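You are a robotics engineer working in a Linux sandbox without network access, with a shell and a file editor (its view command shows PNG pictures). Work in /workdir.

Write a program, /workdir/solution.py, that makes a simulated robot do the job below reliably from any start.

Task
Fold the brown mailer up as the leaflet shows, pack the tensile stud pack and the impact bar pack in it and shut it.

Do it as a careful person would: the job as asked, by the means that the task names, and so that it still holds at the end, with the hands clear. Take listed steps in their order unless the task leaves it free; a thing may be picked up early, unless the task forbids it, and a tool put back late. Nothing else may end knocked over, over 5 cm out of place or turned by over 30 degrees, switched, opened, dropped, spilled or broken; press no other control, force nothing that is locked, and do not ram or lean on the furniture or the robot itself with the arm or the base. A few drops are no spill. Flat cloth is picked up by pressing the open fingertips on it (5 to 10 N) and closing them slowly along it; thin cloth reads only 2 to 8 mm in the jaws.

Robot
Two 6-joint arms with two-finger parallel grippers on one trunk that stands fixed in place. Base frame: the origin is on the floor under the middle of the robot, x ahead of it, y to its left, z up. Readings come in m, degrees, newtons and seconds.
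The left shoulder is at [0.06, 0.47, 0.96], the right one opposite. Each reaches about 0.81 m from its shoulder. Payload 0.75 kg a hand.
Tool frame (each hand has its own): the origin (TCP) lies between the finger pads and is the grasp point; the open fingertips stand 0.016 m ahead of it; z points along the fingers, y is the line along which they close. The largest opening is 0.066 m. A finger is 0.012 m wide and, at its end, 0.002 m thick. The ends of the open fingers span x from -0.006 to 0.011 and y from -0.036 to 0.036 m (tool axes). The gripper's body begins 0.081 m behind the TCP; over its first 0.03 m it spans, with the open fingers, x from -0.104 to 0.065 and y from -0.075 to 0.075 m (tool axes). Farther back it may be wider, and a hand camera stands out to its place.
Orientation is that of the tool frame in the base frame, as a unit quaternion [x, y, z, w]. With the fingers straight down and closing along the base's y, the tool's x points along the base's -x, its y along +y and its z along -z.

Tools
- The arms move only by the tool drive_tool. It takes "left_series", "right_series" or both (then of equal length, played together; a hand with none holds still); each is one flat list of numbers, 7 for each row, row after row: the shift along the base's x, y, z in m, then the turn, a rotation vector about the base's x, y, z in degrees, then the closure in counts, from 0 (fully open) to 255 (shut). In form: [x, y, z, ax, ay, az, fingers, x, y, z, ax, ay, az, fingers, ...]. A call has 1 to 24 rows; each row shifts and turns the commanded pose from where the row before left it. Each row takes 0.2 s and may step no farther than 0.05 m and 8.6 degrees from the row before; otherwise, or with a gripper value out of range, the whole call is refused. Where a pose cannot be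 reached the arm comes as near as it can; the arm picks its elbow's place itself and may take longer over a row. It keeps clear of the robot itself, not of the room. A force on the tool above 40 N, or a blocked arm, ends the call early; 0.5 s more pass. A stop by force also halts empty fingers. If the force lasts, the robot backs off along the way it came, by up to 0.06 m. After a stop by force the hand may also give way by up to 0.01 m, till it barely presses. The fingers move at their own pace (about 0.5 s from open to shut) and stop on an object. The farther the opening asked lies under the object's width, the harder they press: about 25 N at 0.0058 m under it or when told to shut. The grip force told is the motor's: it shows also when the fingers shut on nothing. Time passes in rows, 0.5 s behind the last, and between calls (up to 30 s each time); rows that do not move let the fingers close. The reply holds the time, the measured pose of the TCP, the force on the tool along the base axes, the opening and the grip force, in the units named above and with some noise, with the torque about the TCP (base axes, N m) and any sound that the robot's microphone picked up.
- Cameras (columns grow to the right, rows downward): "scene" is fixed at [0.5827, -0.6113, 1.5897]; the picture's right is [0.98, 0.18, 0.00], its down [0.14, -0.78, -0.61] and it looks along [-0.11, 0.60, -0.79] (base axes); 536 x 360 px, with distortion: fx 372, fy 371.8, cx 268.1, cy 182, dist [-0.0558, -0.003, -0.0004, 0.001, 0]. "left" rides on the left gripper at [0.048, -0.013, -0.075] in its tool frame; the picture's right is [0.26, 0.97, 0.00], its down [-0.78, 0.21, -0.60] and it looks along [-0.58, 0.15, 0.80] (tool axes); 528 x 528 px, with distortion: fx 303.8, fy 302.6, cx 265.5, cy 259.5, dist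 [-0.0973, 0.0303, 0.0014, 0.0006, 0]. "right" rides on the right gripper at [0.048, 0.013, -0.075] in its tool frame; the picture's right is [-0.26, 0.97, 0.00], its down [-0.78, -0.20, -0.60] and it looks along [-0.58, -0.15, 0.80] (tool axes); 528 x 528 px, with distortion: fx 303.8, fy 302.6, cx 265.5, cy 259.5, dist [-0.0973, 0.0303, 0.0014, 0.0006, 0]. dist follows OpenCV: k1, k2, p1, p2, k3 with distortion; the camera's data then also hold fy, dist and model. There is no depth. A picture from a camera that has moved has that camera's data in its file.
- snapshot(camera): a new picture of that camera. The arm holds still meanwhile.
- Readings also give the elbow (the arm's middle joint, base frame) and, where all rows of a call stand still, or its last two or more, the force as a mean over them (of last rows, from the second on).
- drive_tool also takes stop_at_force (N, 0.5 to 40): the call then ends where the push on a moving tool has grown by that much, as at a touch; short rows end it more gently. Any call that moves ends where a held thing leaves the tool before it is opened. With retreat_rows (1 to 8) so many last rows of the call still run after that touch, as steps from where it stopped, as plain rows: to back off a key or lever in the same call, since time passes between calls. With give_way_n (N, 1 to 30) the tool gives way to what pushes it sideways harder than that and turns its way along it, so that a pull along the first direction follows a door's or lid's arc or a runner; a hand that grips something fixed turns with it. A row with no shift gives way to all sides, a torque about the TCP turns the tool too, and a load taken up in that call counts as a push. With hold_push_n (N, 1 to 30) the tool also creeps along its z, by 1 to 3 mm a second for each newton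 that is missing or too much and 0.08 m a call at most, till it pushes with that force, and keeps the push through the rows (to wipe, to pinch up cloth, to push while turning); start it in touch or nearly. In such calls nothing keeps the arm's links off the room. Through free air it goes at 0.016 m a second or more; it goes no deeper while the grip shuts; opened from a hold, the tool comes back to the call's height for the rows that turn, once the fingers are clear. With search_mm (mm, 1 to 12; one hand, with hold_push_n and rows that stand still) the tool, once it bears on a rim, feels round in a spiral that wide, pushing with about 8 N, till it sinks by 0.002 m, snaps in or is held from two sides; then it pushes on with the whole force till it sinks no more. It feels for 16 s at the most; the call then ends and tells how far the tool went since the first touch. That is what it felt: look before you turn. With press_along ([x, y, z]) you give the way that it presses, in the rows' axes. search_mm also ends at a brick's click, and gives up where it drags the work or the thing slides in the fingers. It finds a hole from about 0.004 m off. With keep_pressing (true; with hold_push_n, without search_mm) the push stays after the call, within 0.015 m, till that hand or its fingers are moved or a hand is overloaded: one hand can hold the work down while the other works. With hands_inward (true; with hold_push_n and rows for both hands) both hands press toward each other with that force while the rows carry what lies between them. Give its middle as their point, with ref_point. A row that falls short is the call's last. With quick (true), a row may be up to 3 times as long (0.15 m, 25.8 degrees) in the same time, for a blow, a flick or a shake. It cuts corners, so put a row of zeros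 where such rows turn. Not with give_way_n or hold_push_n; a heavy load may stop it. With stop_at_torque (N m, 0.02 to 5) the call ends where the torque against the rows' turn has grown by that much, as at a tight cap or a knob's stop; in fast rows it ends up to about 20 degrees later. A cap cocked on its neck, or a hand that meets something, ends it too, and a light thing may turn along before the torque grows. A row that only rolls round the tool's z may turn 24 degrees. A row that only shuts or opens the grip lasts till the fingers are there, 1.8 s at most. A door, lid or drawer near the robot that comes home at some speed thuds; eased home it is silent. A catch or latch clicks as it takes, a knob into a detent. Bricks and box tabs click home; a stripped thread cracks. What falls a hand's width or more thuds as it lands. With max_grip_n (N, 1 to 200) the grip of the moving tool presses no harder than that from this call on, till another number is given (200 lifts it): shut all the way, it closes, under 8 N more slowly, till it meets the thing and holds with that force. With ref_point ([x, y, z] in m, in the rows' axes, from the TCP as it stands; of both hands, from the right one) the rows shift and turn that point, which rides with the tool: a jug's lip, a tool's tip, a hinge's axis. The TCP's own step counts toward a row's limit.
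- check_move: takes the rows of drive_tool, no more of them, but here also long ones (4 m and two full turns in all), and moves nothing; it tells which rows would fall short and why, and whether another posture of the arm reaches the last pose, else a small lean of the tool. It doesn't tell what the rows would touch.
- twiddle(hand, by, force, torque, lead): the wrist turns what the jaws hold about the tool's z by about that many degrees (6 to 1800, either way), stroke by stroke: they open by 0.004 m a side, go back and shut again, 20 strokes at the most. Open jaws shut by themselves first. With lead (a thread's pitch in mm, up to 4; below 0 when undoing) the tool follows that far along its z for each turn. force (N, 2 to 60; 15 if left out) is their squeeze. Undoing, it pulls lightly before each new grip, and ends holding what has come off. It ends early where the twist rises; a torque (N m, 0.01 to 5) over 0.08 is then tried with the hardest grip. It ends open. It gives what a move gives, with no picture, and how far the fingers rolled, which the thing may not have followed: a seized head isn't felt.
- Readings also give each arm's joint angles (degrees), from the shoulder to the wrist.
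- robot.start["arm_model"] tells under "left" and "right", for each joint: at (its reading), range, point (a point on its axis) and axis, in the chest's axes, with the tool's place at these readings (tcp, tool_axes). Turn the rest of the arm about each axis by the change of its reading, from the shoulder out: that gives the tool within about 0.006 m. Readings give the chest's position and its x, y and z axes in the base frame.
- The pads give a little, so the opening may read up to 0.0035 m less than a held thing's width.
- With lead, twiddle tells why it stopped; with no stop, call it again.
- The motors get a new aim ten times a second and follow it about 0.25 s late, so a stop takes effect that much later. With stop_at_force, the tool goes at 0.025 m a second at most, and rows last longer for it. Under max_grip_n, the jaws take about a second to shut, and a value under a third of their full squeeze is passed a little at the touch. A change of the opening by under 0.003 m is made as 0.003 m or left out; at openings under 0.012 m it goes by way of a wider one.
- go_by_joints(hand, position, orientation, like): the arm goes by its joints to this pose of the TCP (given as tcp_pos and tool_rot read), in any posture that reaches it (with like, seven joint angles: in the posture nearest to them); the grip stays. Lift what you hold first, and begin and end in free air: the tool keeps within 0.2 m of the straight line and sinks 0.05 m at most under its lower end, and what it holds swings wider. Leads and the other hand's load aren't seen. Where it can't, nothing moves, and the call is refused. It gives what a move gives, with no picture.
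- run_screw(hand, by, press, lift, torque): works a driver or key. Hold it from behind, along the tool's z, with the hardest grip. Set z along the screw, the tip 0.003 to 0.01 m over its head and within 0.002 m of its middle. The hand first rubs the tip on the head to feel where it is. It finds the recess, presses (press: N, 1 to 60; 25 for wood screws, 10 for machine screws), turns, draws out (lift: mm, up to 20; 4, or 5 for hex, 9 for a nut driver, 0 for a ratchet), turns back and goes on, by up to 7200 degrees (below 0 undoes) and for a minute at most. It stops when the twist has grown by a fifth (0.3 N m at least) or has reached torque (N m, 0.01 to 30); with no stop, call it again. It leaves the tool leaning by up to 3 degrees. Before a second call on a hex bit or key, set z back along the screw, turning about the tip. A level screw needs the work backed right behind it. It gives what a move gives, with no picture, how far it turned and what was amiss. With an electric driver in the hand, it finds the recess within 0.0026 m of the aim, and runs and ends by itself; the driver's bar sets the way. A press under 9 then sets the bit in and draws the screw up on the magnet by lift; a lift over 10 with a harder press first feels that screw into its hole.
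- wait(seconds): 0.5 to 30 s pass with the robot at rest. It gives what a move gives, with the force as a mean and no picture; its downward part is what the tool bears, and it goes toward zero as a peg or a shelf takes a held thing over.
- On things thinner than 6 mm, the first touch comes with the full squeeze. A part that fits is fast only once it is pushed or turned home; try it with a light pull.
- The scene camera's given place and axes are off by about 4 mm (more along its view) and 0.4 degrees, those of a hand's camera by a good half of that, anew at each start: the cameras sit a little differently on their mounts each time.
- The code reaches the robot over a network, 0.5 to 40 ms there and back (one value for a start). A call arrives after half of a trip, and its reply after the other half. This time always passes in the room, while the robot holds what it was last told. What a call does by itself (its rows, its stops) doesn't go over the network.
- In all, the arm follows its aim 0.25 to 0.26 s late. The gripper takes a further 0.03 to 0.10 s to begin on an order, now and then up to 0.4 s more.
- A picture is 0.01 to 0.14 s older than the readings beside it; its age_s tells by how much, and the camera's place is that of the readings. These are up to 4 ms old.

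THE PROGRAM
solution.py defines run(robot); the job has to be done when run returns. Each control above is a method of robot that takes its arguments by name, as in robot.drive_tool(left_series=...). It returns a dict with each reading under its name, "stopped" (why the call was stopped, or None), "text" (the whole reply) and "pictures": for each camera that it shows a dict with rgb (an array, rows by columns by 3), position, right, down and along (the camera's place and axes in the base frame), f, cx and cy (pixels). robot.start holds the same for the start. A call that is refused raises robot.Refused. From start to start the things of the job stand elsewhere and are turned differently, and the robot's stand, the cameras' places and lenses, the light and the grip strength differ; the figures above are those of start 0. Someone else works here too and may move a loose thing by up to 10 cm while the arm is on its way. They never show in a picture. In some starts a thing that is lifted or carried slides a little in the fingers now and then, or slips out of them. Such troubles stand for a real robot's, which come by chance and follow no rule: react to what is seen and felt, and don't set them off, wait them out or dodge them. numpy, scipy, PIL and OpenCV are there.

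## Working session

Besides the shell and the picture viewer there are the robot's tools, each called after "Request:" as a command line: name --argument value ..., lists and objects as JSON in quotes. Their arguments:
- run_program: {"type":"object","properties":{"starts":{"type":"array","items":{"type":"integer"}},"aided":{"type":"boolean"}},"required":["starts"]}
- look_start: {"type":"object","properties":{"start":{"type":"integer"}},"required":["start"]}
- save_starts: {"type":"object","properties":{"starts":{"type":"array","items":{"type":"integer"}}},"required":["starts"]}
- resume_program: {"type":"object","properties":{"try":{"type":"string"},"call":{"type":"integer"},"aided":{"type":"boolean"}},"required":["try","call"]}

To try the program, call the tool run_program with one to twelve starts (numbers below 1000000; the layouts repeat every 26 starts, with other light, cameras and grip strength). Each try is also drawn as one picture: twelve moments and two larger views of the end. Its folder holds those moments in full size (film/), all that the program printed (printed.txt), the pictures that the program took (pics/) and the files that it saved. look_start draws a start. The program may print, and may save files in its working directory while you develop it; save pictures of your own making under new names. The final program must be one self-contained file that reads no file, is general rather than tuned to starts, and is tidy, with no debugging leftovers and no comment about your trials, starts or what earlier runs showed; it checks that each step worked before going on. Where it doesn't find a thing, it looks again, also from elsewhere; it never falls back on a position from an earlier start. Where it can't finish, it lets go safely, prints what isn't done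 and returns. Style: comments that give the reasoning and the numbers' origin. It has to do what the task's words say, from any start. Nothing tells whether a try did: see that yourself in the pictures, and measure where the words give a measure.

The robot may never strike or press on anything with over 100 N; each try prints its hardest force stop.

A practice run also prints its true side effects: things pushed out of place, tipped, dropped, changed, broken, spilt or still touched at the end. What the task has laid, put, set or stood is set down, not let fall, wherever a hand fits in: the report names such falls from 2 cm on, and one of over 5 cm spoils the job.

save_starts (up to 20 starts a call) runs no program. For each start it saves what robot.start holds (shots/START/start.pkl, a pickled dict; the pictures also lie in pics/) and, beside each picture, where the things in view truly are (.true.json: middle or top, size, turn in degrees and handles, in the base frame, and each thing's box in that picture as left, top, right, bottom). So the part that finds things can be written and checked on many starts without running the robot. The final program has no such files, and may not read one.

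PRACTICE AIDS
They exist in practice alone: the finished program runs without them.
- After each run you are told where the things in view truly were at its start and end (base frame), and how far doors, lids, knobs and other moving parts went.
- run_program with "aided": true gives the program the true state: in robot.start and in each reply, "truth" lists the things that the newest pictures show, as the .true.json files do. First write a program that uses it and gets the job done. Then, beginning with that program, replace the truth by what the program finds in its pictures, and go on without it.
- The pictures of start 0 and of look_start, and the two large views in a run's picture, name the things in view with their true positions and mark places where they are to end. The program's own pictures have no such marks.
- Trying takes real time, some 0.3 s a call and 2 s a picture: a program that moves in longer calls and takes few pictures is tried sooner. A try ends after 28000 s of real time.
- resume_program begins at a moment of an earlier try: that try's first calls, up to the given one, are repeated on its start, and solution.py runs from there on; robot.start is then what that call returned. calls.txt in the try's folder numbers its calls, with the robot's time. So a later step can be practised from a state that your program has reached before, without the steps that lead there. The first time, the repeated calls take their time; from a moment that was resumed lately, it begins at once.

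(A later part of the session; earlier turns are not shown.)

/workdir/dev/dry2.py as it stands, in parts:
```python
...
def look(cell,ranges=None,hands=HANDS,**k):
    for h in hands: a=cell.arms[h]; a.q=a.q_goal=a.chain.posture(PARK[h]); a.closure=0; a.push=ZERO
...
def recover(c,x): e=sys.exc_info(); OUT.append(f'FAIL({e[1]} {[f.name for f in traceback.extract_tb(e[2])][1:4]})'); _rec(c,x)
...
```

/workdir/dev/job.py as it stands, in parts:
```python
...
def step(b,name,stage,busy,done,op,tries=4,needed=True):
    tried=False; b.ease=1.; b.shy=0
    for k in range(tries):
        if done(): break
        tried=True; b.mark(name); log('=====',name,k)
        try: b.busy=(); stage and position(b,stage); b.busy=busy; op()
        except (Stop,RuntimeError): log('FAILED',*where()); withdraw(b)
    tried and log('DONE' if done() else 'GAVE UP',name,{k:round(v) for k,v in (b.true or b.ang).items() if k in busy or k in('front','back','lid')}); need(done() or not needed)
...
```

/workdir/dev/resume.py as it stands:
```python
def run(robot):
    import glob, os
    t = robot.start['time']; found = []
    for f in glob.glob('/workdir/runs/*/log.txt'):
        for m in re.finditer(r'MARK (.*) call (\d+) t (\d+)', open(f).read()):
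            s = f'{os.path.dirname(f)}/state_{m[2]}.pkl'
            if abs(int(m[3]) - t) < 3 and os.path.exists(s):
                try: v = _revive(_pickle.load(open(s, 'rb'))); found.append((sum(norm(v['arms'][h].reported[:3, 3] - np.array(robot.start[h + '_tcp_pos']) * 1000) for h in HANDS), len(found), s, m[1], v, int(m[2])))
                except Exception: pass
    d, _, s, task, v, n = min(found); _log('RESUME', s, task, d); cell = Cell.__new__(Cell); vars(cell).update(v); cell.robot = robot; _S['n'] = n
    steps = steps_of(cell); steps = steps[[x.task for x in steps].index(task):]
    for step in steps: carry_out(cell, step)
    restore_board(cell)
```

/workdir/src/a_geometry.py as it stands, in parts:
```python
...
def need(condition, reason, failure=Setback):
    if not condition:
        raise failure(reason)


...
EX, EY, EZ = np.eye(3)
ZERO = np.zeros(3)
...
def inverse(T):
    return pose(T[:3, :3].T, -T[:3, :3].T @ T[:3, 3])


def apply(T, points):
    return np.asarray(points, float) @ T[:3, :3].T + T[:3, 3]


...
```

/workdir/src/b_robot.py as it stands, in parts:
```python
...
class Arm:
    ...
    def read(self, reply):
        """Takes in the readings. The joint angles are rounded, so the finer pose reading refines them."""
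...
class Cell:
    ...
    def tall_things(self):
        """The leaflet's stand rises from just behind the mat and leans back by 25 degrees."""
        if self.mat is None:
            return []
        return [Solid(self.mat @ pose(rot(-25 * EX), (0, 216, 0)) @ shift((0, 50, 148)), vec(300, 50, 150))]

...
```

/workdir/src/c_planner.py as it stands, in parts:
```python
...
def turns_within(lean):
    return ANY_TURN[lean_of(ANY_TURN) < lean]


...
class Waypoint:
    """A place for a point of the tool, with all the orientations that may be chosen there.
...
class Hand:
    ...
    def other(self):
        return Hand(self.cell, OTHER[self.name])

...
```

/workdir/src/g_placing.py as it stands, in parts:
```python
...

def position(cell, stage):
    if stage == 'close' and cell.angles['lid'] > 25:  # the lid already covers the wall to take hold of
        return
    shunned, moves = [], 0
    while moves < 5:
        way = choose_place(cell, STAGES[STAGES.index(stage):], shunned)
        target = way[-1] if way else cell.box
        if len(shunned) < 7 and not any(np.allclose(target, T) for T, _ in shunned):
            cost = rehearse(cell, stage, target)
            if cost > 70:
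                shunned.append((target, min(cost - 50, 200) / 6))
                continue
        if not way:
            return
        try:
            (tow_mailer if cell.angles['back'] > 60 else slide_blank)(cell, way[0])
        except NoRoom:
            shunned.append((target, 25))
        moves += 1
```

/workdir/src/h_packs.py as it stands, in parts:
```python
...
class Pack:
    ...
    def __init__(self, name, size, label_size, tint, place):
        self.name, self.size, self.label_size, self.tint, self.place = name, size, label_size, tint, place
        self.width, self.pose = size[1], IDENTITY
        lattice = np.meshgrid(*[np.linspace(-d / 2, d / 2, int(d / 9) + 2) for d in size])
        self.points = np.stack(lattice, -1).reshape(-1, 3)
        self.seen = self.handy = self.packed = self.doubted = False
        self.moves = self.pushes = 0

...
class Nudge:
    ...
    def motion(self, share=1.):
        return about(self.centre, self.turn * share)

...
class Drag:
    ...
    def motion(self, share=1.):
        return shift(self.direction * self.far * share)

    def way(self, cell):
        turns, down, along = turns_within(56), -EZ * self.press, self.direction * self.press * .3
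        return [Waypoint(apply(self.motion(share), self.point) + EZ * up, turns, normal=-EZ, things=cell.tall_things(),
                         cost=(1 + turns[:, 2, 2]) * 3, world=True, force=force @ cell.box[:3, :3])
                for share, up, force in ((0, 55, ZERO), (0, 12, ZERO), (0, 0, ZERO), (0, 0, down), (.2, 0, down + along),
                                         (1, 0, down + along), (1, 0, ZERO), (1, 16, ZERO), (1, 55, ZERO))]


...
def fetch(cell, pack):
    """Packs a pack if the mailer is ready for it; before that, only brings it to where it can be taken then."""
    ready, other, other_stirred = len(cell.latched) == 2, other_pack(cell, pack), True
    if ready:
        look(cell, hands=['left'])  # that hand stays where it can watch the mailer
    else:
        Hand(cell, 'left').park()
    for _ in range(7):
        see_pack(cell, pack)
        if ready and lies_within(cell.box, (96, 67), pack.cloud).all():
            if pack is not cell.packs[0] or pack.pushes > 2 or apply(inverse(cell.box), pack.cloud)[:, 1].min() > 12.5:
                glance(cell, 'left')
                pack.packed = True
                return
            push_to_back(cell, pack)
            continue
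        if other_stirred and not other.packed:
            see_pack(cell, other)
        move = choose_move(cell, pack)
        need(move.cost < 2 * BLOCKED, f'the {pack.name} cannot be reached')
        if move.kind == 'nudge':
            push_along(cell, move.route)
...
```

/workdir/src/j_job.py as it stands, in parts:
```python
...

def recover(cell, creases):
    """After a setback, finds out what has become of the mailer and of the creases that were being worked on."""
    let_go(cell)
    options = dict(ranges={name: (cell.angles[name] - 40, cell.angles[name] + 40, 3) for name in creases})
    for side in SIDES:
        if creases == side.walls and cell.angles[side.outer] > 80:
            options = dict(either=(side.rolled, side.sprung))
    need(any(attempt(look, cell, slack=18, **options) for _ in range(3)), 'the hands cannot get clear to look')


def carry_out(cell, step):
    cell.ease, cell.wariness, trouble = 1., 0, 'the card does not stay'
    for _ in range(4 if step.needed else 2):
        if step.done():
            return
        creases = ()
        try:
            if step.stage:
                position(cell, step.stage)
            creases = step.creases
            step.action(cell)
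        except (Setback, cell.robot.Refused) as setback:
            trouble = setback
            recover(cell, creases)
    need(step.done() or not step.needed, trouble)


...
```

```bash
cd /workdir && python - <<'E'
def sub(f,a,b):
    s=open(f).read(); assert s.count(a)==1,(f,a,s.count(a)); open(f,'w').write(s.replace(a,b))
h='src/h_packs.py'
sub(h,"""        turns, down, along = turns_within(56), -EZ * self.press, self.direction * self.press * .3
        return [Waypoint(apply(self.motion(share), self.point) + EZ * up, turns, normal=-EZ, things=cell.tall_things(),
                         cost=(1 + turns[:, 2, 2]) * 3, world=True, force=force @ cell.box[:3, :3])
                for share, up, force in ((0, 55, ZERO), (0, 12, ZERO), (0, 0, ZERO), (0, 0, down), (.2, 0, down + along),
                                         (1, 0, down + along), (1, 0, ZERO), (1, 16, ZERO), (1, 55, ZERO))]
""","""        turns, pressing, drawing = turns_within(56), -EZ * self.press, (self.direction * .3 - EZ) * self.press
        return [Waypoint(apply(self.motion(share), self.point) + EZ * up, turns, normal=-EZ, things=cell.tall_things(),
                         cost=(1 + turns[:, 2, 2]) * 3, world=True, force=force @ cell.box[:3, :3])
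                for share, up, force in ((0, 55, ZERO), (0, 12, ZERO), (0, 0, ZERO), (0, 0, pressing), (.2, 0, drawing),
                                         (1, 0, drawing), (1, 0, ZERO), (1, 16, ZERO), (1, 55, ZERO))]
""")
sub(h,"""        self.seen = self.handy = self.packed = self.doubted = False
""","""        self.seen = self.handy = self.packed = self.doubted = False  # once it is packed, `place` is where it lies
""")
sub(h,"""                pack.packed = True
""","""                pack.packed, pack.place = True, inverse(cell.box) @ pack.pose
""")
sub(h,"""        look(cell, hands=['left'])  # that hand stays where it can watch the mailer
""","""        look(cell, hands=['left'])  # that hand stays where it can watch the mailer
        if other.packed:
            other.pose = cell.box @ other.place
""")
g='src/g_placing.py'
sub(g,"""def position(cell, stage):
    if stage""","""def position(cell, stage, shunned):
    if stage""")
sub(g,"""    shunned, moves = [], 0
""","""    shunned, moves = list(shunned), 0
""")
j='src/j_job.py'
sub(j,"""    cell.ease, cell.wariness, trouble = 1., 0, 'the card does not stay'
    for _ in range(4 if step.needed else 2):
""","""    cell.ease, cell.wariness, trouble, shunned = 1., 0, 'the card does not stay', []
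    for tried in range(5 if step.needed else 2):
""")
sub(j,"position(cell, step.stage)","position(cell, step.stage, shunned)")
sub(j,"""            recover(cell, creases)
    need(""","""            recover(cell, creases)
            if tried:  # with the mailer elsewhere the arms take other postures
                shunned.append((cell.box, 10))
    need(""")
E
awk 'length>120{print FILENAME": "FNR}' src/*.py; grep -n "\.place\b" src/*.py; export OMP_NUM_THREADS=1;  (python dev/dry2.py 24 3 5 18 > /tmp/o1 2>&1 &  python dev/dry2.py 16 13 4 25 > /tmp/o2 2>&1; wait); sort -n /tmp/o1 /tmp/o2
```

```text
src/h_packs.py:17:        self.name, self.size, self.label_size, self.tint, self.place = name, size, label_size, tint, place
src/h_packs.py:202:    goal, options = cell.box @ pack.place, []
src/h_packs.py:434:    goal = cell.box @ pack.place
src/h_packs.py:520:    direct = Move('in', pack, route, later.box @ pack.place, route.cost)
src/h_packs.py:566:            other.pose = cell.box @ other.place
src/h_packs.py:574:                pack.packed, pack.place = True, inverse(cell.box) @ pack.pose
3 ok 113 aside-t15 in-t32 nudge-i53 aside-i3 in-i12 roll_side:69 in-t35 aside-i0 in-i14
4 ok 103 in-i5 aside-t14 aside-t1 in-t30 roll_side:68 in-t39 in-i18
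5 ok 107 aside-i1 in-i8 aside-t16 in-t28 roll_side:71 in-t30 in-i11
13 ok 101 room24 in-i7 aside-t0 in-t31 roll_side:71 in-t32 in-i8
16 ok 118 room-1 aside-t19 in-t31 nudge-i67 aside-i5 in-i5 roll_side:169 roll_side:177 in-t36 in-i7
18 ok 133 push_board:80 room-1 aside-i1 in-i7 aside-t1 in-t33 roll_side:69 in-t36 in-i8
24 ok 116 room15 aside-i8 in-i18 nudge-t62 aside-t9 in-t31 roll_side:72 in-t38 in-i18
25 ok 98 aside-t23 in-t38 nudge-i75 aside-i4 in-i12 roll_side:61 in-t41 in-i12
```

```bash
cd /workdir && export OMP_NUM_THREADS=1; (python /tmp/a4.py runs/113_* > /tmp/o1 2>&1 &  python /tmp/a4.py runs/112_* > /tmp/o2 2>&1; wait); cat /tmp/o1 /tmp/o2
```

```text
113_start178 | pry 0/cam165/rest54 | sweep 1/cam128/rest118 | x367 f84 right 4/cam65/rest24 | x366 f74 left 44/cam24/rest10
113_start179 | pry 1/cam100/rest21 | sweep 1/cam100/rest82 | x365 f84 right 7/cam61/rest21 | x365 f75 left 28/cam15/rest6
113_start180 | pry 43/cam73/rest77 | sweep 8/cam59/rest27 | x344 f83 right 12/cam102/rest23 | x343 f74 left 67/cam72/rest5
113_start181 | pry 0/cam130/rest54 | sweep 1/cam102/rest81 | x374 f84 right 6/cam66/rest22 | x374 f76 left 30/cam18/rest11
113_start182 | pry 0/cam114/rest39 | sweep 1/cam106/rest87 | x364 f85 right 10/cam35/rest29 | x364 f76 left 41/cam26/rest13
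113_start183 | pry 1/cam34/rest23 | sweep 1/cam76/rest50 | x364 f84 right 13/cam104/rest26 | x364 f76 left 25/cam16/rest26
113_start184 | pry 22/cam47/rest12 | sweep 2/cam71/rest44 | x365 f83 right 5/cam64/rest22 | x365 f74 left 29/cam28/rest14
113_start185 | pry 1/cam81/rest75 | sweep 3/cam91/rest70 | x354 f84 right 12/cam28/rest22 | x355 f75 left 60/cam80/rest6
113_start186 | pry 0/cam35/rest24 | sweep 1/cam96/rest79 | x365 f84 right 7/cam53/rest20 | x365 f75 left 34/cam13/rest4
113_start187 | pry 1/cam32/rest25 | sweep 6/cam56/rest23 | x353 f84 right 15/cam94/rest19 | x354 f75 left 25/cam29/rest21
113_start188 | pry 4/cam55/rest26 | sweep 5/cam66/rest36 | x364 f84 right 7/cam54/rest21 | x364 f76 left 37/cam25/rest11
113_start189 | pry 0/cam37/rest48 | sweep 3/cam76/rest49 | x363 f84 right 7/cam60/rest19 | x362 f75 left 31/cam27/rest14
112_start166 | pry 0/cam44/rest80 | sweep 1/cam132/rest122 | x364 f85 right 8/cam59/rest18 | x365 f76 left 38/cam27/rest14
112_start167 | pry 0/cam58/rest24 | sweep 7/cam71/rest37 | x374 f85 right 7/cam65/rest22 | x374 f75 left 33/cam17/rest10
112_start168 | pry 0/cam33/rest34 | sweep 8/cam65/rest34 | x365 f85 right 10/cam35/rest29 | x365 f76 left 49/cam81/rest10
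112_start169 | pry 9/cam38/rest18 | sweep 2/cam73/rest46 | x354 f84 right 10/cam30/rest25 | x354 f75 left 61/cam79/rest5
112_start170 | pry 0/cam121/rest40 | sweep 1/cam73/rest46 | x364 f84 right 9/cam51/rest18 | x364 f76 left 38/cam26/rest13
112_start171 | pry 9/cam30/rest20 | sweep 1/cam127/rest117 | x384 f82 right 3/cam84/rest42 | x354 f72 left 41/cam19/rest6
112_start172 | pry 0/cam35/rest41 | sweep 5/cam59/rest27 | x345 f85 right 30/cam82/rest11 | x346 f76 left 49/cam19/rest11
112_start173 | pry 12/cam49/rest14 | sweep 9/cam53/rest20 | x362 f83 right 9/cam35/rest29 | x362 f74 left 40/cam24/rest12
112_start174 | pry 44/cam23/rest11
112_start175 | pry 0/cam45/rest40 | sweep 1/cam98/rest80 | x365 f83 right 5/cam64/rest21 | x366 f74 left 15/cam35/rest20
112_start176 | pry 1/cam111/rest22 | sweep 1/cam150/rest77 | x362 f83 right 14/cam102/rest24 | x363 f74 left 25/cam19/rest16
112_start177 | pry 0/cam53/rest25 | sweep 1/cam75/rest47 | x364 f84 right 9/cam35/rest29 | x365 f76 left 34/cam13/rest4
```

```bash
cd /workdir && ls && cat mk.sh && wc -l src/*.py && grep -n "PLATE_BERTH" -r src
```

```text
__pycache__
b.sh
crop.sh
dev
ed.py
l.sh
last.sh
lg.sh
log.txt
mk.sh
mont.py
old
pics
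rep.sh
runs
shots
solution.py
src
start0
sum.sh
view
# sh mk.sh [probe|resume]
cd /workdir; cat src/*.py > solution.py
[ -n "$1" ] && cat dev/probe.py >> solution.py
[ "$1" = resume ] && cat dev/resume.py >> solution.py
python -m py_compile solution.py; wc -l solution.py
   295 src/a_geometry.py
   420 src/b_robot.py
   378 src/c_planner.py
   336 src/d_vision.py
   290 src/e_looking.py
   672 src/f_folding.py
   226 src/g_placing.py
   632 src/h_packs.py
   183 src/i_closing.py
   113 src/j_job.py
  3545 total
src/c_planner.py:21:PLATE_BERTH = np.where(np.arange(len(RADII)) == 2 * len(FINGER_BALLS) + 4, 12, 3)
src/c_planner.py:113:    plate = np.min([gap_to(TRUNK_PLATE, lead, PLATE_BERTH) for lead in [ZERO] + [push] * bool(push.any())], 0)
```

```bash
cd /workdir && cat src/c_planner.py
```

```text
# ----------------------------------------------------------------------------------------------------------------------
# Planning. A move prescribes where a fingertip goes; the planner chooses how the hand leans and rolls on the way.
# ----------------------------------------------------------------------------------------------------------------------

# The hand in the tool frame, from the robot's description and its pictures: as balls (x, y, z, radius) for coarse
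# tests, where a finger's y counts from its pad, and as boxes (centre, half size) for tests against the card.
FINGER_BALLS = vec((4.5, 1.5, 12, 4), (4.5, 4, -2, 9), (2, 9, -22, 15), (-12, 13, -46, 15), (12, 13, -46, 15),
                   (0, 13, -66, 20))
BODY_BALLS = vec(*[(0, y, -88, 24) for y in (-56, -20, 20, 56)], (48, 0, -77, 22), (-45, 0, -108, 30),
                 (-78, 0, -108, 30), (0, 0, -120, 34), (0, 0, -160, 36), (0, 0, -200, 36))
FOREARM_BALLS = vec(.17, .34, .5, .67, .84, 1)  # shares of the way from the wrist to the elbow
RADII = np.r_[FINGER_BALLS[:, 3], FINGER_BALLS[:, 3], BODY_BALLS[:, 3], [32] * 6]
BODY_BOXES = np.float32([(0, 0, -87.5, 25, 75, 12.5), (45, 0, -77, 20, 28, 15), (-64.5, 0, -110, 39.5, 28, 29.5),
                         (0, 0, -165, 32, 36, 65)])
# Shut fingers form a pyramid: the corners of its blunt tip (from TIP), and the directions of its four edges.
TIP_CORNERS = vec(*[(x, y, 16) for x in (0, 9.5) for y in (-2, 2)]) - TIP
FINGER_EDGES = vec(*[(u, v, -1) for u in (-.42, .27) for v in (-.39, .39)])
TRUNK_PLATE = Solid(shift((30, 0, 800)), vec(150, 600, 30))  # carries both arms; the blank may reach under it
PLATE_EDGE = 180
# How far each ball has to keep from that plate. The robot allows more room for the camera, the body's fifth ball.
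PLATE_BERTH = np.where(np.arange(len(RADII)) == 2 * len(FINGER_BALLS) + 4, 12, 3)

# Each margin (mm or degrees) costs nothing from this size on, 10 where it is used up, and another 100 beyond.
COMFORT = dict(mount=30, elbow=10, reach=30, limit=13, wrist=20, plate=25, bench=15, things=25, arms=35, body=25,
               finger=9, flank=12, pack=12)
BLOCKED = 100


def penalty(margins):
    """Fingers may brush card by 5 mm, as it gives way."""
    return sum(10 * np.maximum(1 - margin / COMFORT[name], 0) ** 2 + BLOCKED * (margin < -5 * (name == 'finger'))
               for name, margin in margins.items())


def downward_turns(most_lean, step, roll_step):
    """Tool orientations spread evenly over a cone about straight down."""
    turns = []
    for lean in range(0, most_lean + 1, step):
        count = max(1, round(360 * sin(lean) / step))
        turns += [rot(heading(azimuth + 90) * lean) @ spin(EZ, np.arange(0, 360, roll_step)) @ DOWN
                  for azimuth in np.arange(count) * 360 / count]
    return np.concatenate(turns)


def lean_of(R):
    return np.degrees(np.arccos(np.clip(-R[..., 2, 2], -1, 1)))


ANY_TURN = downward_turns(72, 9, 15)


def turns_within(lean):
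    return ANY_TURN[lean_of(ANY_TURN) < lean]


def arm_balls(arm, T, opening):
    """The centres of an arm's balls for each tool pose, with the joint angles and the reach to spare."""
    q, wrist, elbow, spare = arm.chain.postures(T)
    finger = FINGER_BALLS[:, :3] + EY * opening / 2
    hand = np.vstack([finger, finger * (1, -1, 1), BODY_BALLS[:, :3]]) @ np.swapaxes(T[:, :3, :3], 1, 2)
    forearm = wrist[:, None] + (elbow - wrist)[:, None] * FOREARM_BALLS[:, None]
    return np.concatenate([hand + T[:, None, :3, 3], forearm], 1), q, spare


def swept_balls(arm, states):
    """The room that an arm takes in these states (tool pose, opening), thinned to one ball in 14 mm."""
    balls = np.vstack([np.c_[arm_balls(arm, T[None], opening)[0][0], RADII] for T, opening in states])
    return balls[np.unique(np.round(balls / (14, 14, 14, 6)), axis=0, return_index=True)[1]]


def hand_gaps(T, opening, points):
    """For each tool pose, how far the fingers and the gripper's body stay from card through these points."""
    if len(points):
        points = points[norm(points - T[:, :3, 3].mean(0), axis=1) < 290]
    if not len(points):
        return np.full((2, len(T)), 99.)
    R, points = np.float32(T[:, :3, :3]), np.float32(points - T[0, :3, 3])  # single precision, for speed
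    origins = np.float32(np.einsum('ni,nij->jn', T[:, :3, 3] - T[0, :3, 3], T[:, :3, :3]))
    x, y, z = (R[:, :, k] @ points.T - origins[k][:, None] for k in range(3))
    y = abs(y)
    thick, back = y - np.float32(opening / 2), 16 - z
    finger = np.maximum(-thick, -back)
    for face in ((thick - 2 - .39 * back) / 1.073, (x - 10 - .27 * back) / 1.036, (-x - .5 - .42 * back) / 1.085,
                 np.maximum(thick, abs(x)) - 27, back - 97):
        np.maximum(finger, face, out=finger)
    body = np.min([np.maximum(np.maximum(abs(x - box[0]) - box[3], y - box[4]), abs(z - box[2]) - box[5]).min(1)
                   for box in BODY_BOXES], 0)
    return np.array([finger.min(1), body]) - SKIN


def margins(cell, hand, T, opening, card=(), touched=(), avoid=None, things=None, push=ZERO, rank=None):
    """How much room the arm has at each tool pose. Returns the margins, the joint angles and the poses' indices.

    `card` and `touched` are points to keep clear of and points that the fingertips work on. `avoid` holds balls of the
    other arm and `things` holds solids; both default to what is there now. With `rank`, a cost for each pose, only the
    more promising poses get the dearer tests.
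    """
    arm, other = cell.arms[hand], cell.arms[OTHER[hand]]
    centres, q, spare = arm_balls(arm, T, opening)
    low, high = arm.chain.limits.T + arm.offset
    fingers = 2 * len(FINGER_BALLS)

    def gap_to(solid, offset=ZERO, berth=0):
        return (box_gap(centres + offset, *solid) - RADII - berth).min(1)

    def keep_best(count):
        nonlocal found, kept, centres
        if rank is not None and len(kept) > count:
            best = np.argsort(penalty(found) + rank[kept])[:count]
            found, kept, centres = {name: value[best] for name, value in found.items()}, kept[best], centres[best]

    # The robot tests its commanded pose against its own body, and that pose leads the hand by a mm for each newton.
    plate = np.min([gap_to(TRUNK_PLATE, lead, PLATE_BERTH) for lead in [ZERO] + [push] * bool(push.any())], 0)
    found = dict(mount=(norm(centres[:, :-3, :2] - SHOULDER[hand][:2], axis=2) - RADII[:-3]).min(1) - 80,
                 elbow=160 - q[:, 2], wrist=q[:, 4] - 10, reach=spare - 12, plate=plate - cell.wariness,
                 limit=np.minimum(q - low, high - q).min(1) - 1,
                 bench=(centres[:, fingers:, 2] - RADII[fingers:]).min(1) - cell.box[2, 3])
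    things = cell.tall_things() + cell.low_things() if things is None else things
    if things:
        found['things'] = np.min([gap_to(thing) for thing in things], 0)
    kept = np.arange(len(T))
    keep_best(1500)
    avoid = swept_balls(other, [(other.goal, other.goal_opening)]) if avoid is None else avoid
    if len(avoid):
        A, B = centres.reshape(-1, 3), avoid[:, :3]
        apart = np.sqrt(np.maximum((A * A).sum(1)[:, None] + (B * B).sum(1) - 2 * A @ B.T, 0)) - avoid[:, 3]
        found['arms'] = (apart.min(1).reshape(len(centres), -1) - RADII).min(1) - cell.wariness / 2
    keep_best(900)
    finger, body = hand_gaps(T[kept], opening, card)
    flank, body_on_touched = hand_gaps(T[kept], opening, touched)
    found.update(finger=finger, body=np.minimum(body, body_on_touched) - 2, flank=flank + 12)
    return found, q[kept], kept


class Waypoint:
    """A place for a point of the tool, with all the orientations that may be chosen there.

    point    in the box frame; in that of `box` if the mailer will lie there, or in the base frame if `world` is set
    turns    the orientations, and `cost` what each is worth avoiding
    tip      the tool's point that goes there; with `normal`, the fingertip's corner that is foremost along it
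    back     how far the hand stays back along its fingers
    angles   creases that will have changed by then; `touch` names the panels worked on, `ignore` those held
    """

    def __init__(self, point, turns=ANY_TURN, opening=0., tip=TIP, normal=None, cost=0., angles=None, touch=(),
                 ignore=(), back=0., force=ZERO, things=None, box=None, world=False):
        self.R = R = np.asarray(turns)
        self.opening, self.force, self.cost = opening, force, cost + np.zeros(len(R))
        self.angles, self.touch, self.ignore = angles or {}, touch, ignore
        self.things, self.box, self.world = things, box, world
        self.tip = np.broadcast_to(np.asarray(tip, float), (len(R), 3))
        self.point = point - back * R[:, :, 2]
        if normal is not None:
            self.point = self.point - np.outer((normal @ R @ TIP_CORNERS.T).max(1), normal)
        self.T = poses(R, self.point - np.einsum('nij,nj->ni', R, self.tip))

    def mailer_pose(self, cell):
        return cell.box if self.box is None else self.box

    def origin(self, cell):
        return IDENTITY if self.world else self.mailer_pose(cell)

    def surroundings(self, cell, extra):
        """The arguments that `margins` needs for this waypoint, apart from those about the card; and those."""
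        box, angles = self.mailer_pose(cell), cell.angles_with(self.angles)
        others = [name for name in CREASES if name not in self.touch and name not in self.ignore]
        push = cell.box[:3, :3] @ self.force * (norm(self.force) > 11)
        return (dict(opening=self.opening, things=self.things, push=push),
                dict(card=np.vstack([card_points(box, angles, others), *extra]),
                     touched=card_points(box, angles, self.touch)))


class Station:
    """A waypoint with its orientation chosen."""

    def __init__(self, cell, waypoint, index):
        self.cell, self.waypoint, self.index = cell, waypoint, index
        self.R, self.point, self.tip = waypoint.R[index], waypoint.point[index], waypoint.tip[index]
        self.opening, self.force, self.angles = waypoint.opening, waypoint.force, waypoint.angles

    @property
    def pose(self):
        return self.waypoint.origin(self.cell) @ self.waypoint.T[self.index]


class Route(list):
    """The stations of a move, and the cost of the margins used up along it."""

    def __init__(self, cell, waypoints, choices, cost):
        super().__init__(Station(cell, waypoint, index) for waypoint, index in zip(waypoints, choices))
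        self.cost = cost


def plan_turning(cell, hand, waypoints, avoid=None, extra=(), most_turn=30.):
    """The chain of orientations that keeps best clear and turns least, found by dynamic programming."""
    layers = []
    total = last_q = last_R = None
    for waypoint in waypoints:
        near, card = waypoint.surroundings(cell, extra)
        T = waypoint.origin(cell) @ waypoint.T
        found, q, kept = margins(cell, hand, T, avoid=avoid, rank=waypoint.cost, **near, **card)
        cost, R, before = penalty(found) + waypoint.cost[kept], waypoint.R[kept].reshape(-1, 9), None
        if layers:
            turn = np.degrees(np.arccos(np.clip((R @ last_R.T - 1) / 2, -1, 1)))
            roll = np.max([abs(q[:, j, None] - last_q[:, j]) for j in (3, 5)], 0)  # the wrist mustn't flip
            ways = total + (turn / 12) ** 2 + (roll / 40) ** 2 + 200 * (turn > most_turn) + 200 * (roll > 60)
            before, cost = ways.argmin(1), cost + ways.min(1)
        total, last_q, last_R = cost, q, R
        layers.append((kept, before))
    choices, i = [], total.argmin()
    for kept, before in layers[::-1]:
        choices.insert(0, kept[i])
        i = None if before is None else before[i]
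    return Route(cell, waypoints, choices, total.min())


def plan_rigid(cell, hand, waypoints, avoid=None, extra=()):
    """The one choice, the same index at every waypoint, that keeps best clear: for grasps and straight moves."""
    scenes = [(waypoint.origin(cell) @ waypoint.T, *waypoint.surroundings(cell, extra)) for waypoint in waypoints]
    own_cost = sum(waypoint.cost for waypoint in waypoints)
    # The cheap tests alone give a lower bound, so that the dear ones can stop early.
    bound = own_cost + sum(penalty(margins(cell, hand, T, avoid=(), **near)[0]) for T, near, _ in scenes)
    best, choice = np.inf, None
    for batch in np.array_split(np.argsort(bound), len(bound) // 400 + 1):
        if choice is not None and bound[batch[0]] >= min(best, 150):
            break
        found, q, _ = zip(*[margins(cell, hand, T[batch], avoid=avoid, **near, **card) for T, near, card in scenes])
        cost = own_cost[batch] + sum(map(penalty, found)) + 200 * (abs(np.diff(q, axis=0)).max(2) > 60).sum(0)
        if cost.min() < best:
            best, choice = cost.min(), batch[cost.argmin()]
    return Route(cell, waypoints, [choice] * len(waypoints), best)


# Ways round for a move through free air: their cost, how far they rise, and how far they draw in to the shoulder.
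DETOURS = ((0, 0, 0), (1, 60, 0), (2, 60, 80), (2.5, 130, 40), (3, 130, 140), (3.5, 130, -40), (4, 200, 120),
           (4.5, 60, 200), (5, 260, 200), (5.5, 200, -80))


def joint_path(cell, hand, target, opening, speed):
    """The joint angles of the plainest way to the target that keeps clear of everything."""
    arm = cell.arms[hand]
    chain, card = arm.chain, card_points(cell.box, cell.angles)
    first, last = arm.q_goal + arm.offset, chain.solve(target, chain.posture(target))[0]
    options = []
    for cost, rise, draw in DETOURS:
        aloft = [chain.posture(shift(EZ * rise + draw * unit((SHOULDER[hand] - T[:3, 3]) * LEVEL)) @ T)
                 for T in (arm.goal, target) if rise]
        path = [first]
        for q in (*aloft, last):
            # Joints near the shoulder count more, as they swing more of the arm.
            seconds = 1.3 * (abs(q - path[-1]) * (1.9, 1.9, 1.5, 1.2, 1.2, 1)).max() / speed
            path += list(np.linspace(path[-1], q, int(seconds / ROW_TIME) + 2)[1:])
        found = margins(cell, hand, np.array([chain.pose(q) for q in path[1:]]), opening, card)[0]
        found['body'] = np.minimum(found['body'], found.pop('finger'))
        options.append((penalty({name: margin.min() for name, margin in found.items()}) + cost, path))
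        if min(option[0] for option in options) <= cost + .5:
            break
    return min(options, key=lambda option: option[0])[1]


class Hand:
    """The moves of one hand. Points and forces are in the box frame."""

    def __init__(self, cell, name):
        self.cell, self.name, self.arm = cell, name, cell.arms[name]

    @property
    def other(self):
        return Hand(self.cell, OTHER[self.name])

    @property
    def point(self):
        return apply(inverse(self.cell.box) @ self.arm.pose, self.arm.point)

    @property
    def aim(self):
        return apply(inverse(self.cell.box) @ self.arm.goal, self.arm.point)

    @property
    def R(self):
        return self.cell.box[:3, :3].T @ self.arm.goal[:3, :3]

    @property
    def force(self):
        return self.cell.box[:3, :3].T @ self.arm.force

    def pose_at(self, point, R=None):
        R = self.R if R is None else R
        return self.cell.box @ pose(R, point - R @ self.arm.point)

    def room_for(self, stations):
        return swept_balls(self.arm, [(station.pose, station.opening) for station in stations])

    def plan(self, waypoints, rigid=False, **options):
        route = (plan_rigid if rigid else plan_turning)(self.cell, self.name, waypoints, **options)
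        need(route.cost < BLOCKED + 10 * len(route), f'there is no room for the {self.name} hand', NoRoom)
        return route

    def move(self, *goals, **options):
        self.cell.move({self.name: [goal if isinstance(goal, Goal) else Goal(goal) for goal in goals]}, **options)

    def to(self, point, force=None, opening=None, speed=40, **options):
        self.move(Goal(self.pose_at(point), force, opening), speed=speed, **options)

    def follow(self, stations, speed=50, loaded=True, **options):
        self.arm.point = stations[-1].tip
        self.move(*[Goal(s.pose, s.force * loaded, s.opening) for s in stations], speed=speed, **options)

    def trace(self, stations, most, speed, load=ZERO):
        """Follows stations one by one, and learns from the joints' deflection what load their forces leave out."""
        for station in stations:
            force = station.force + load
            force = force * min(1, most / (norm(force) + 1e-9))
            self.arm.point = station.tip
            self.move(Goal(station.pose, force, station.opening), speed=speed, turn=25)
            load = force - station.force + .8 * (self.force - force)
        return load

    def travel(self, target, opening=None, speed=55.):
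        """Goes to a pose through free air, by the joints, at `speed` degrees a second."""
        arm = self.arm
        if arm.adrift:
            self.cell.anchor(self.name)
        opening = arm.goal_opening if opening is None else opening
        path = joint_path(self.cell, self.name, target, max(opening, arm.goal_opening), speed)
        arm.closure = closure_for(opening)
        rows = []
        # The last stretch slows down, so that the joints come to rest against their friction without overshooting.
        for q in path[1:-1] + [path[-2] + (path[-1] - path[-2]) * share for share in (.55, .85, 1)]:
            step = difference(arm.chain.pose(arm.q_goal), arm.chain.pose(q - arm.offset))
            count = int(max(norm(step[:3]) / 40, norm(step[3:]) / 7)) + 1
            rows += [arm.row_to_joints(row) for row in np.linspace(arm.q_goal, q - arm.offset, count + 1)[1:]]
        self.cell.drive({self.name: rows})
        arm.learn()

    def park(self):
        self.travel(PARK[self.name])

    def settle(self):
        arm = self.arm
        for _ in range(3):
            if arm.miss < 1.2:
                return
            self.cell.drive({self.name: [arm.row_to_joints(arm.q_goal)]})
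            arm.stroke = arm.stroke + .3 * (arm.stroke > 0)  # any joint that was corrected counts as having moved
            arm.learn()

    def arrive(self, stations):
        self.arm.point = stations[0].tip
        self.travel(stations[0].pose, stations[0].opening)
        if len(stations) > 1:
            self.follow(stations[1:], 80, free=True)
            self.settle()

    def leave(self, way=None):
        """Takes the push off and withdraws, along the fingers unless another way is given."""
        if self.cell.holder and self.cell.holder[0] == self.name:
            self.cell.holder = None
        way = -70 * self.R[:, 2] if way is None else vec(*way)
        self.move(Goal(self.pose_at(self.aim), ZERO), self.pose_at(self.aim + unit(way) * 15),
                  self.pose_at(self.aim + way), speed=80, free=True)

    def grip(self, opening, rows=3, **options):
        self.arm.closure = closure_for(opening)
        self.cell.drive({self.name: [self.arm.same_row()] * rows}, **options)

    def pinch(self, force=14):
        self.arm.pinching = True
        self.grip(0, 6, max_grip_n=force)
        for _ in range(3):  # the gripper is sometimes late
            if self.arm.squeeze < force * .4:
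                self.grip(0)

    def release(self, opening=14):
        self.grip(opening, max_grip_n=200)
        self.arm.pinching = False
```

```bash
cd /workdir && diff old/src11/c_planner.py src/c_planner.py; diff old/src11/f_folding.py src/f_folding.py; diff old/src11/g_placing.py src/g_placing.py; diff old/src11/j_job.py src/j_job.py; diff old/src11/b_robot.py src/b_robot.py; cat /tmp/a4.py
```

```text
19a20,21
> # How far each ball has to keep from that plate. The robot allows more room for the camera, the body's fifth ball.
> PLATE_BERTH = np.where(np.arange(len(RADII)) == 2 * len(FINGER_BALLS) + 4, 12, 3)
101,102c103,104
<     def gap_to(solid, offset=ZERO):
<         return (box_gap(centres + offset, *solid) - RADII).min(1)
---
>     def gap_to(solid, offset=ZERO, berth=0):
>         return (box_gap(centres + offset, *solid) - RADII - berth).min(1)
111c113
<     plate = np.minimum(gap_to(TRUNK_PLATE), gap_to(TRUNK_PLATE, push)) if push.any() else gap_to(TRUNK_PLATE)
---
>     plate = np.min([gap_to(TRUNK_PLATE, lead, PLATE_BERTH) for lead in [ZERO] + [push] * bool(push.any())], 0)
113c115
<                  elbow=160 - q[:, 2], wrist=q[:, 4] - 10, reach=spare - 12, plate=plate - 3 - cell.wariness,
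---
>                  elbow=160 - q[:, 2], wrist=q[:, 4] - 10, reach=spare - 12, plate=plate - cell.wariness,
233,234c235,236
< DETOURS = ((0, 0, 0), (1, 60, 0), (2, 60, 80), (2.5, 130, 40), (3, 130, 140), (4, 200, 120), (4.5, 60, 200),
<            (5, 260, 200))
---
> DETOURS = ((0, 0, 0), (1, 60, 0), (2, 60, 80), (2.5, 130, 40), (3, 130, 140), (3.5, 130, -40), (4, 200, 120),
>            (4.5, 60, 200), (5, 260, 200), (5.5, 200, -80))
253c255
<         options.append((penalty(found).max() + cost, path))
---
>         options.append((penalty({name: margin.min() for name, margin in found.items()}) + cost, path))
294c296
<         need(route.cost < BLOCKED + 10 * len(route), f'there is no room for the {self.name} hand')
---
>         need(route.cost < BLOCKED + 10 * len(route), f'there is no room for the {self.name} hand', NoRoom)
187c187
<     need(cost < 1.5 * BLOCKED, 'there is no room to take hold of the mailer')
---
>     need(cost < 1.5 * BLOCKED, 'there is no room to take hold of the mailer', NoRoom)
206c206
< def position(cell, stage):
---
> def position(cell, stage, shunned):
209c209
<     shunned, moves = [], 0
---
>     shunned, moves = list(shunned), 0
220c220,223
<         (tow_mailer if cell.angles['back'] > 60 else slide_blank)(cell, way[0])
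---
>         try:
>             (tow_mailer if cell.angles['back'] > 60 else slide_blank)(cell, way[0])
>         except NoRoom:
>             shunned.append((target, 25))
69,70c69,70
<     cell.ease, cell.wariness, trouble = 1., 0, 'the card does not stay'
<     for _ in range(4 if step.needed else 2):
---
>     cell.ease, cell.wariness, trouble, shunned = 1., 0, 'the card does not stay', []
>     for tried in range(5 if step.needed else 2):
76c76
<                 position(cell, step.stage)
---
>                 position(cell, step.stage, shunned)
81a82,83
>             if tried:  # with the mailer elsewhere the arms take other postures
>                 shunned.append((cell.box, 10))
165a166,169
>     def reaches(self, T):
>         q, _, _, spare = self.chain.postures(T[None])
>         return spare[0] > 2 and not outside(q[0] - self.offset, *(self.chain.limits + (.2, -.2)).T).any()
> 
350c354
<         self.wariness += 6
---
>         self.wariness = min(self.wariness + 6, 12)
exec(open('/workdir/dev/off.py').read())
import re
np.set_printoptions(suppress=True,precision=1,linewidth=220)
def gaps(cell,route,hand):
    arm=cell.arms[hand]
    g=np.array([box_gap(arm_balls(arm,s.pose[None],s.opening)[0][0],*TRUNK_PLATE)-RADII for s in route]).min(0)
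    return f"{route.cost:.0f}/cam{g[16]:.0f}/rest{np.delete(g,16).min():.0f}"
short={''.join(w[0] for w in n.split()) if ' ' in n else n:n for n in CREASES}
for d in sys.argv[1:]:
    L=open(d+'/log.txt').read().split('\n'); out=[d[5:]]
    for task in ('loosen the front wall','raise the front wall','fold the right ears in','fold the left ears in'):
        try:
            n=int(next(re.search(r'call (\d+)',l)[1] for l in L if l.startswith('MARK '+task)))
            i=next(i for i,l in enumerate(L) if l.startswith('===== '+task))
        except StopIteration: continue
        cell=state(d,n); l=next(l for l in L[i::-1] if l.startswith('  look'))
        cell.box=cell.lying_at(*map(float,re.search(r'\[(.*?)\]',l)[1].split()))
        for h,a in cell.arms.items(): a.q_goal=a.chain.posture(PARK[h])-a.offset
        if task.startswith('loosen'): out.append('pry '+gaps(cell,plan_front_pry(cell).route,'right'))
        elif task.startswith('raise'): out.append('sweep '+gaps(cell,plan_front_sweep(cell).route,'right'))
        else:
            side=RIGHT if 'right' in task else LEFT
            out.append(f'x{cell.box[0,3]:.0f} f{cell.angles["front"]:.0f} {side.hand} '+gaps(cell,plan_turning(cell,side.hand,ear_way(cell,side,side.front_ear),avoid=()),side.hand))
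    print(*out,sep=' | ',flush=True)
```

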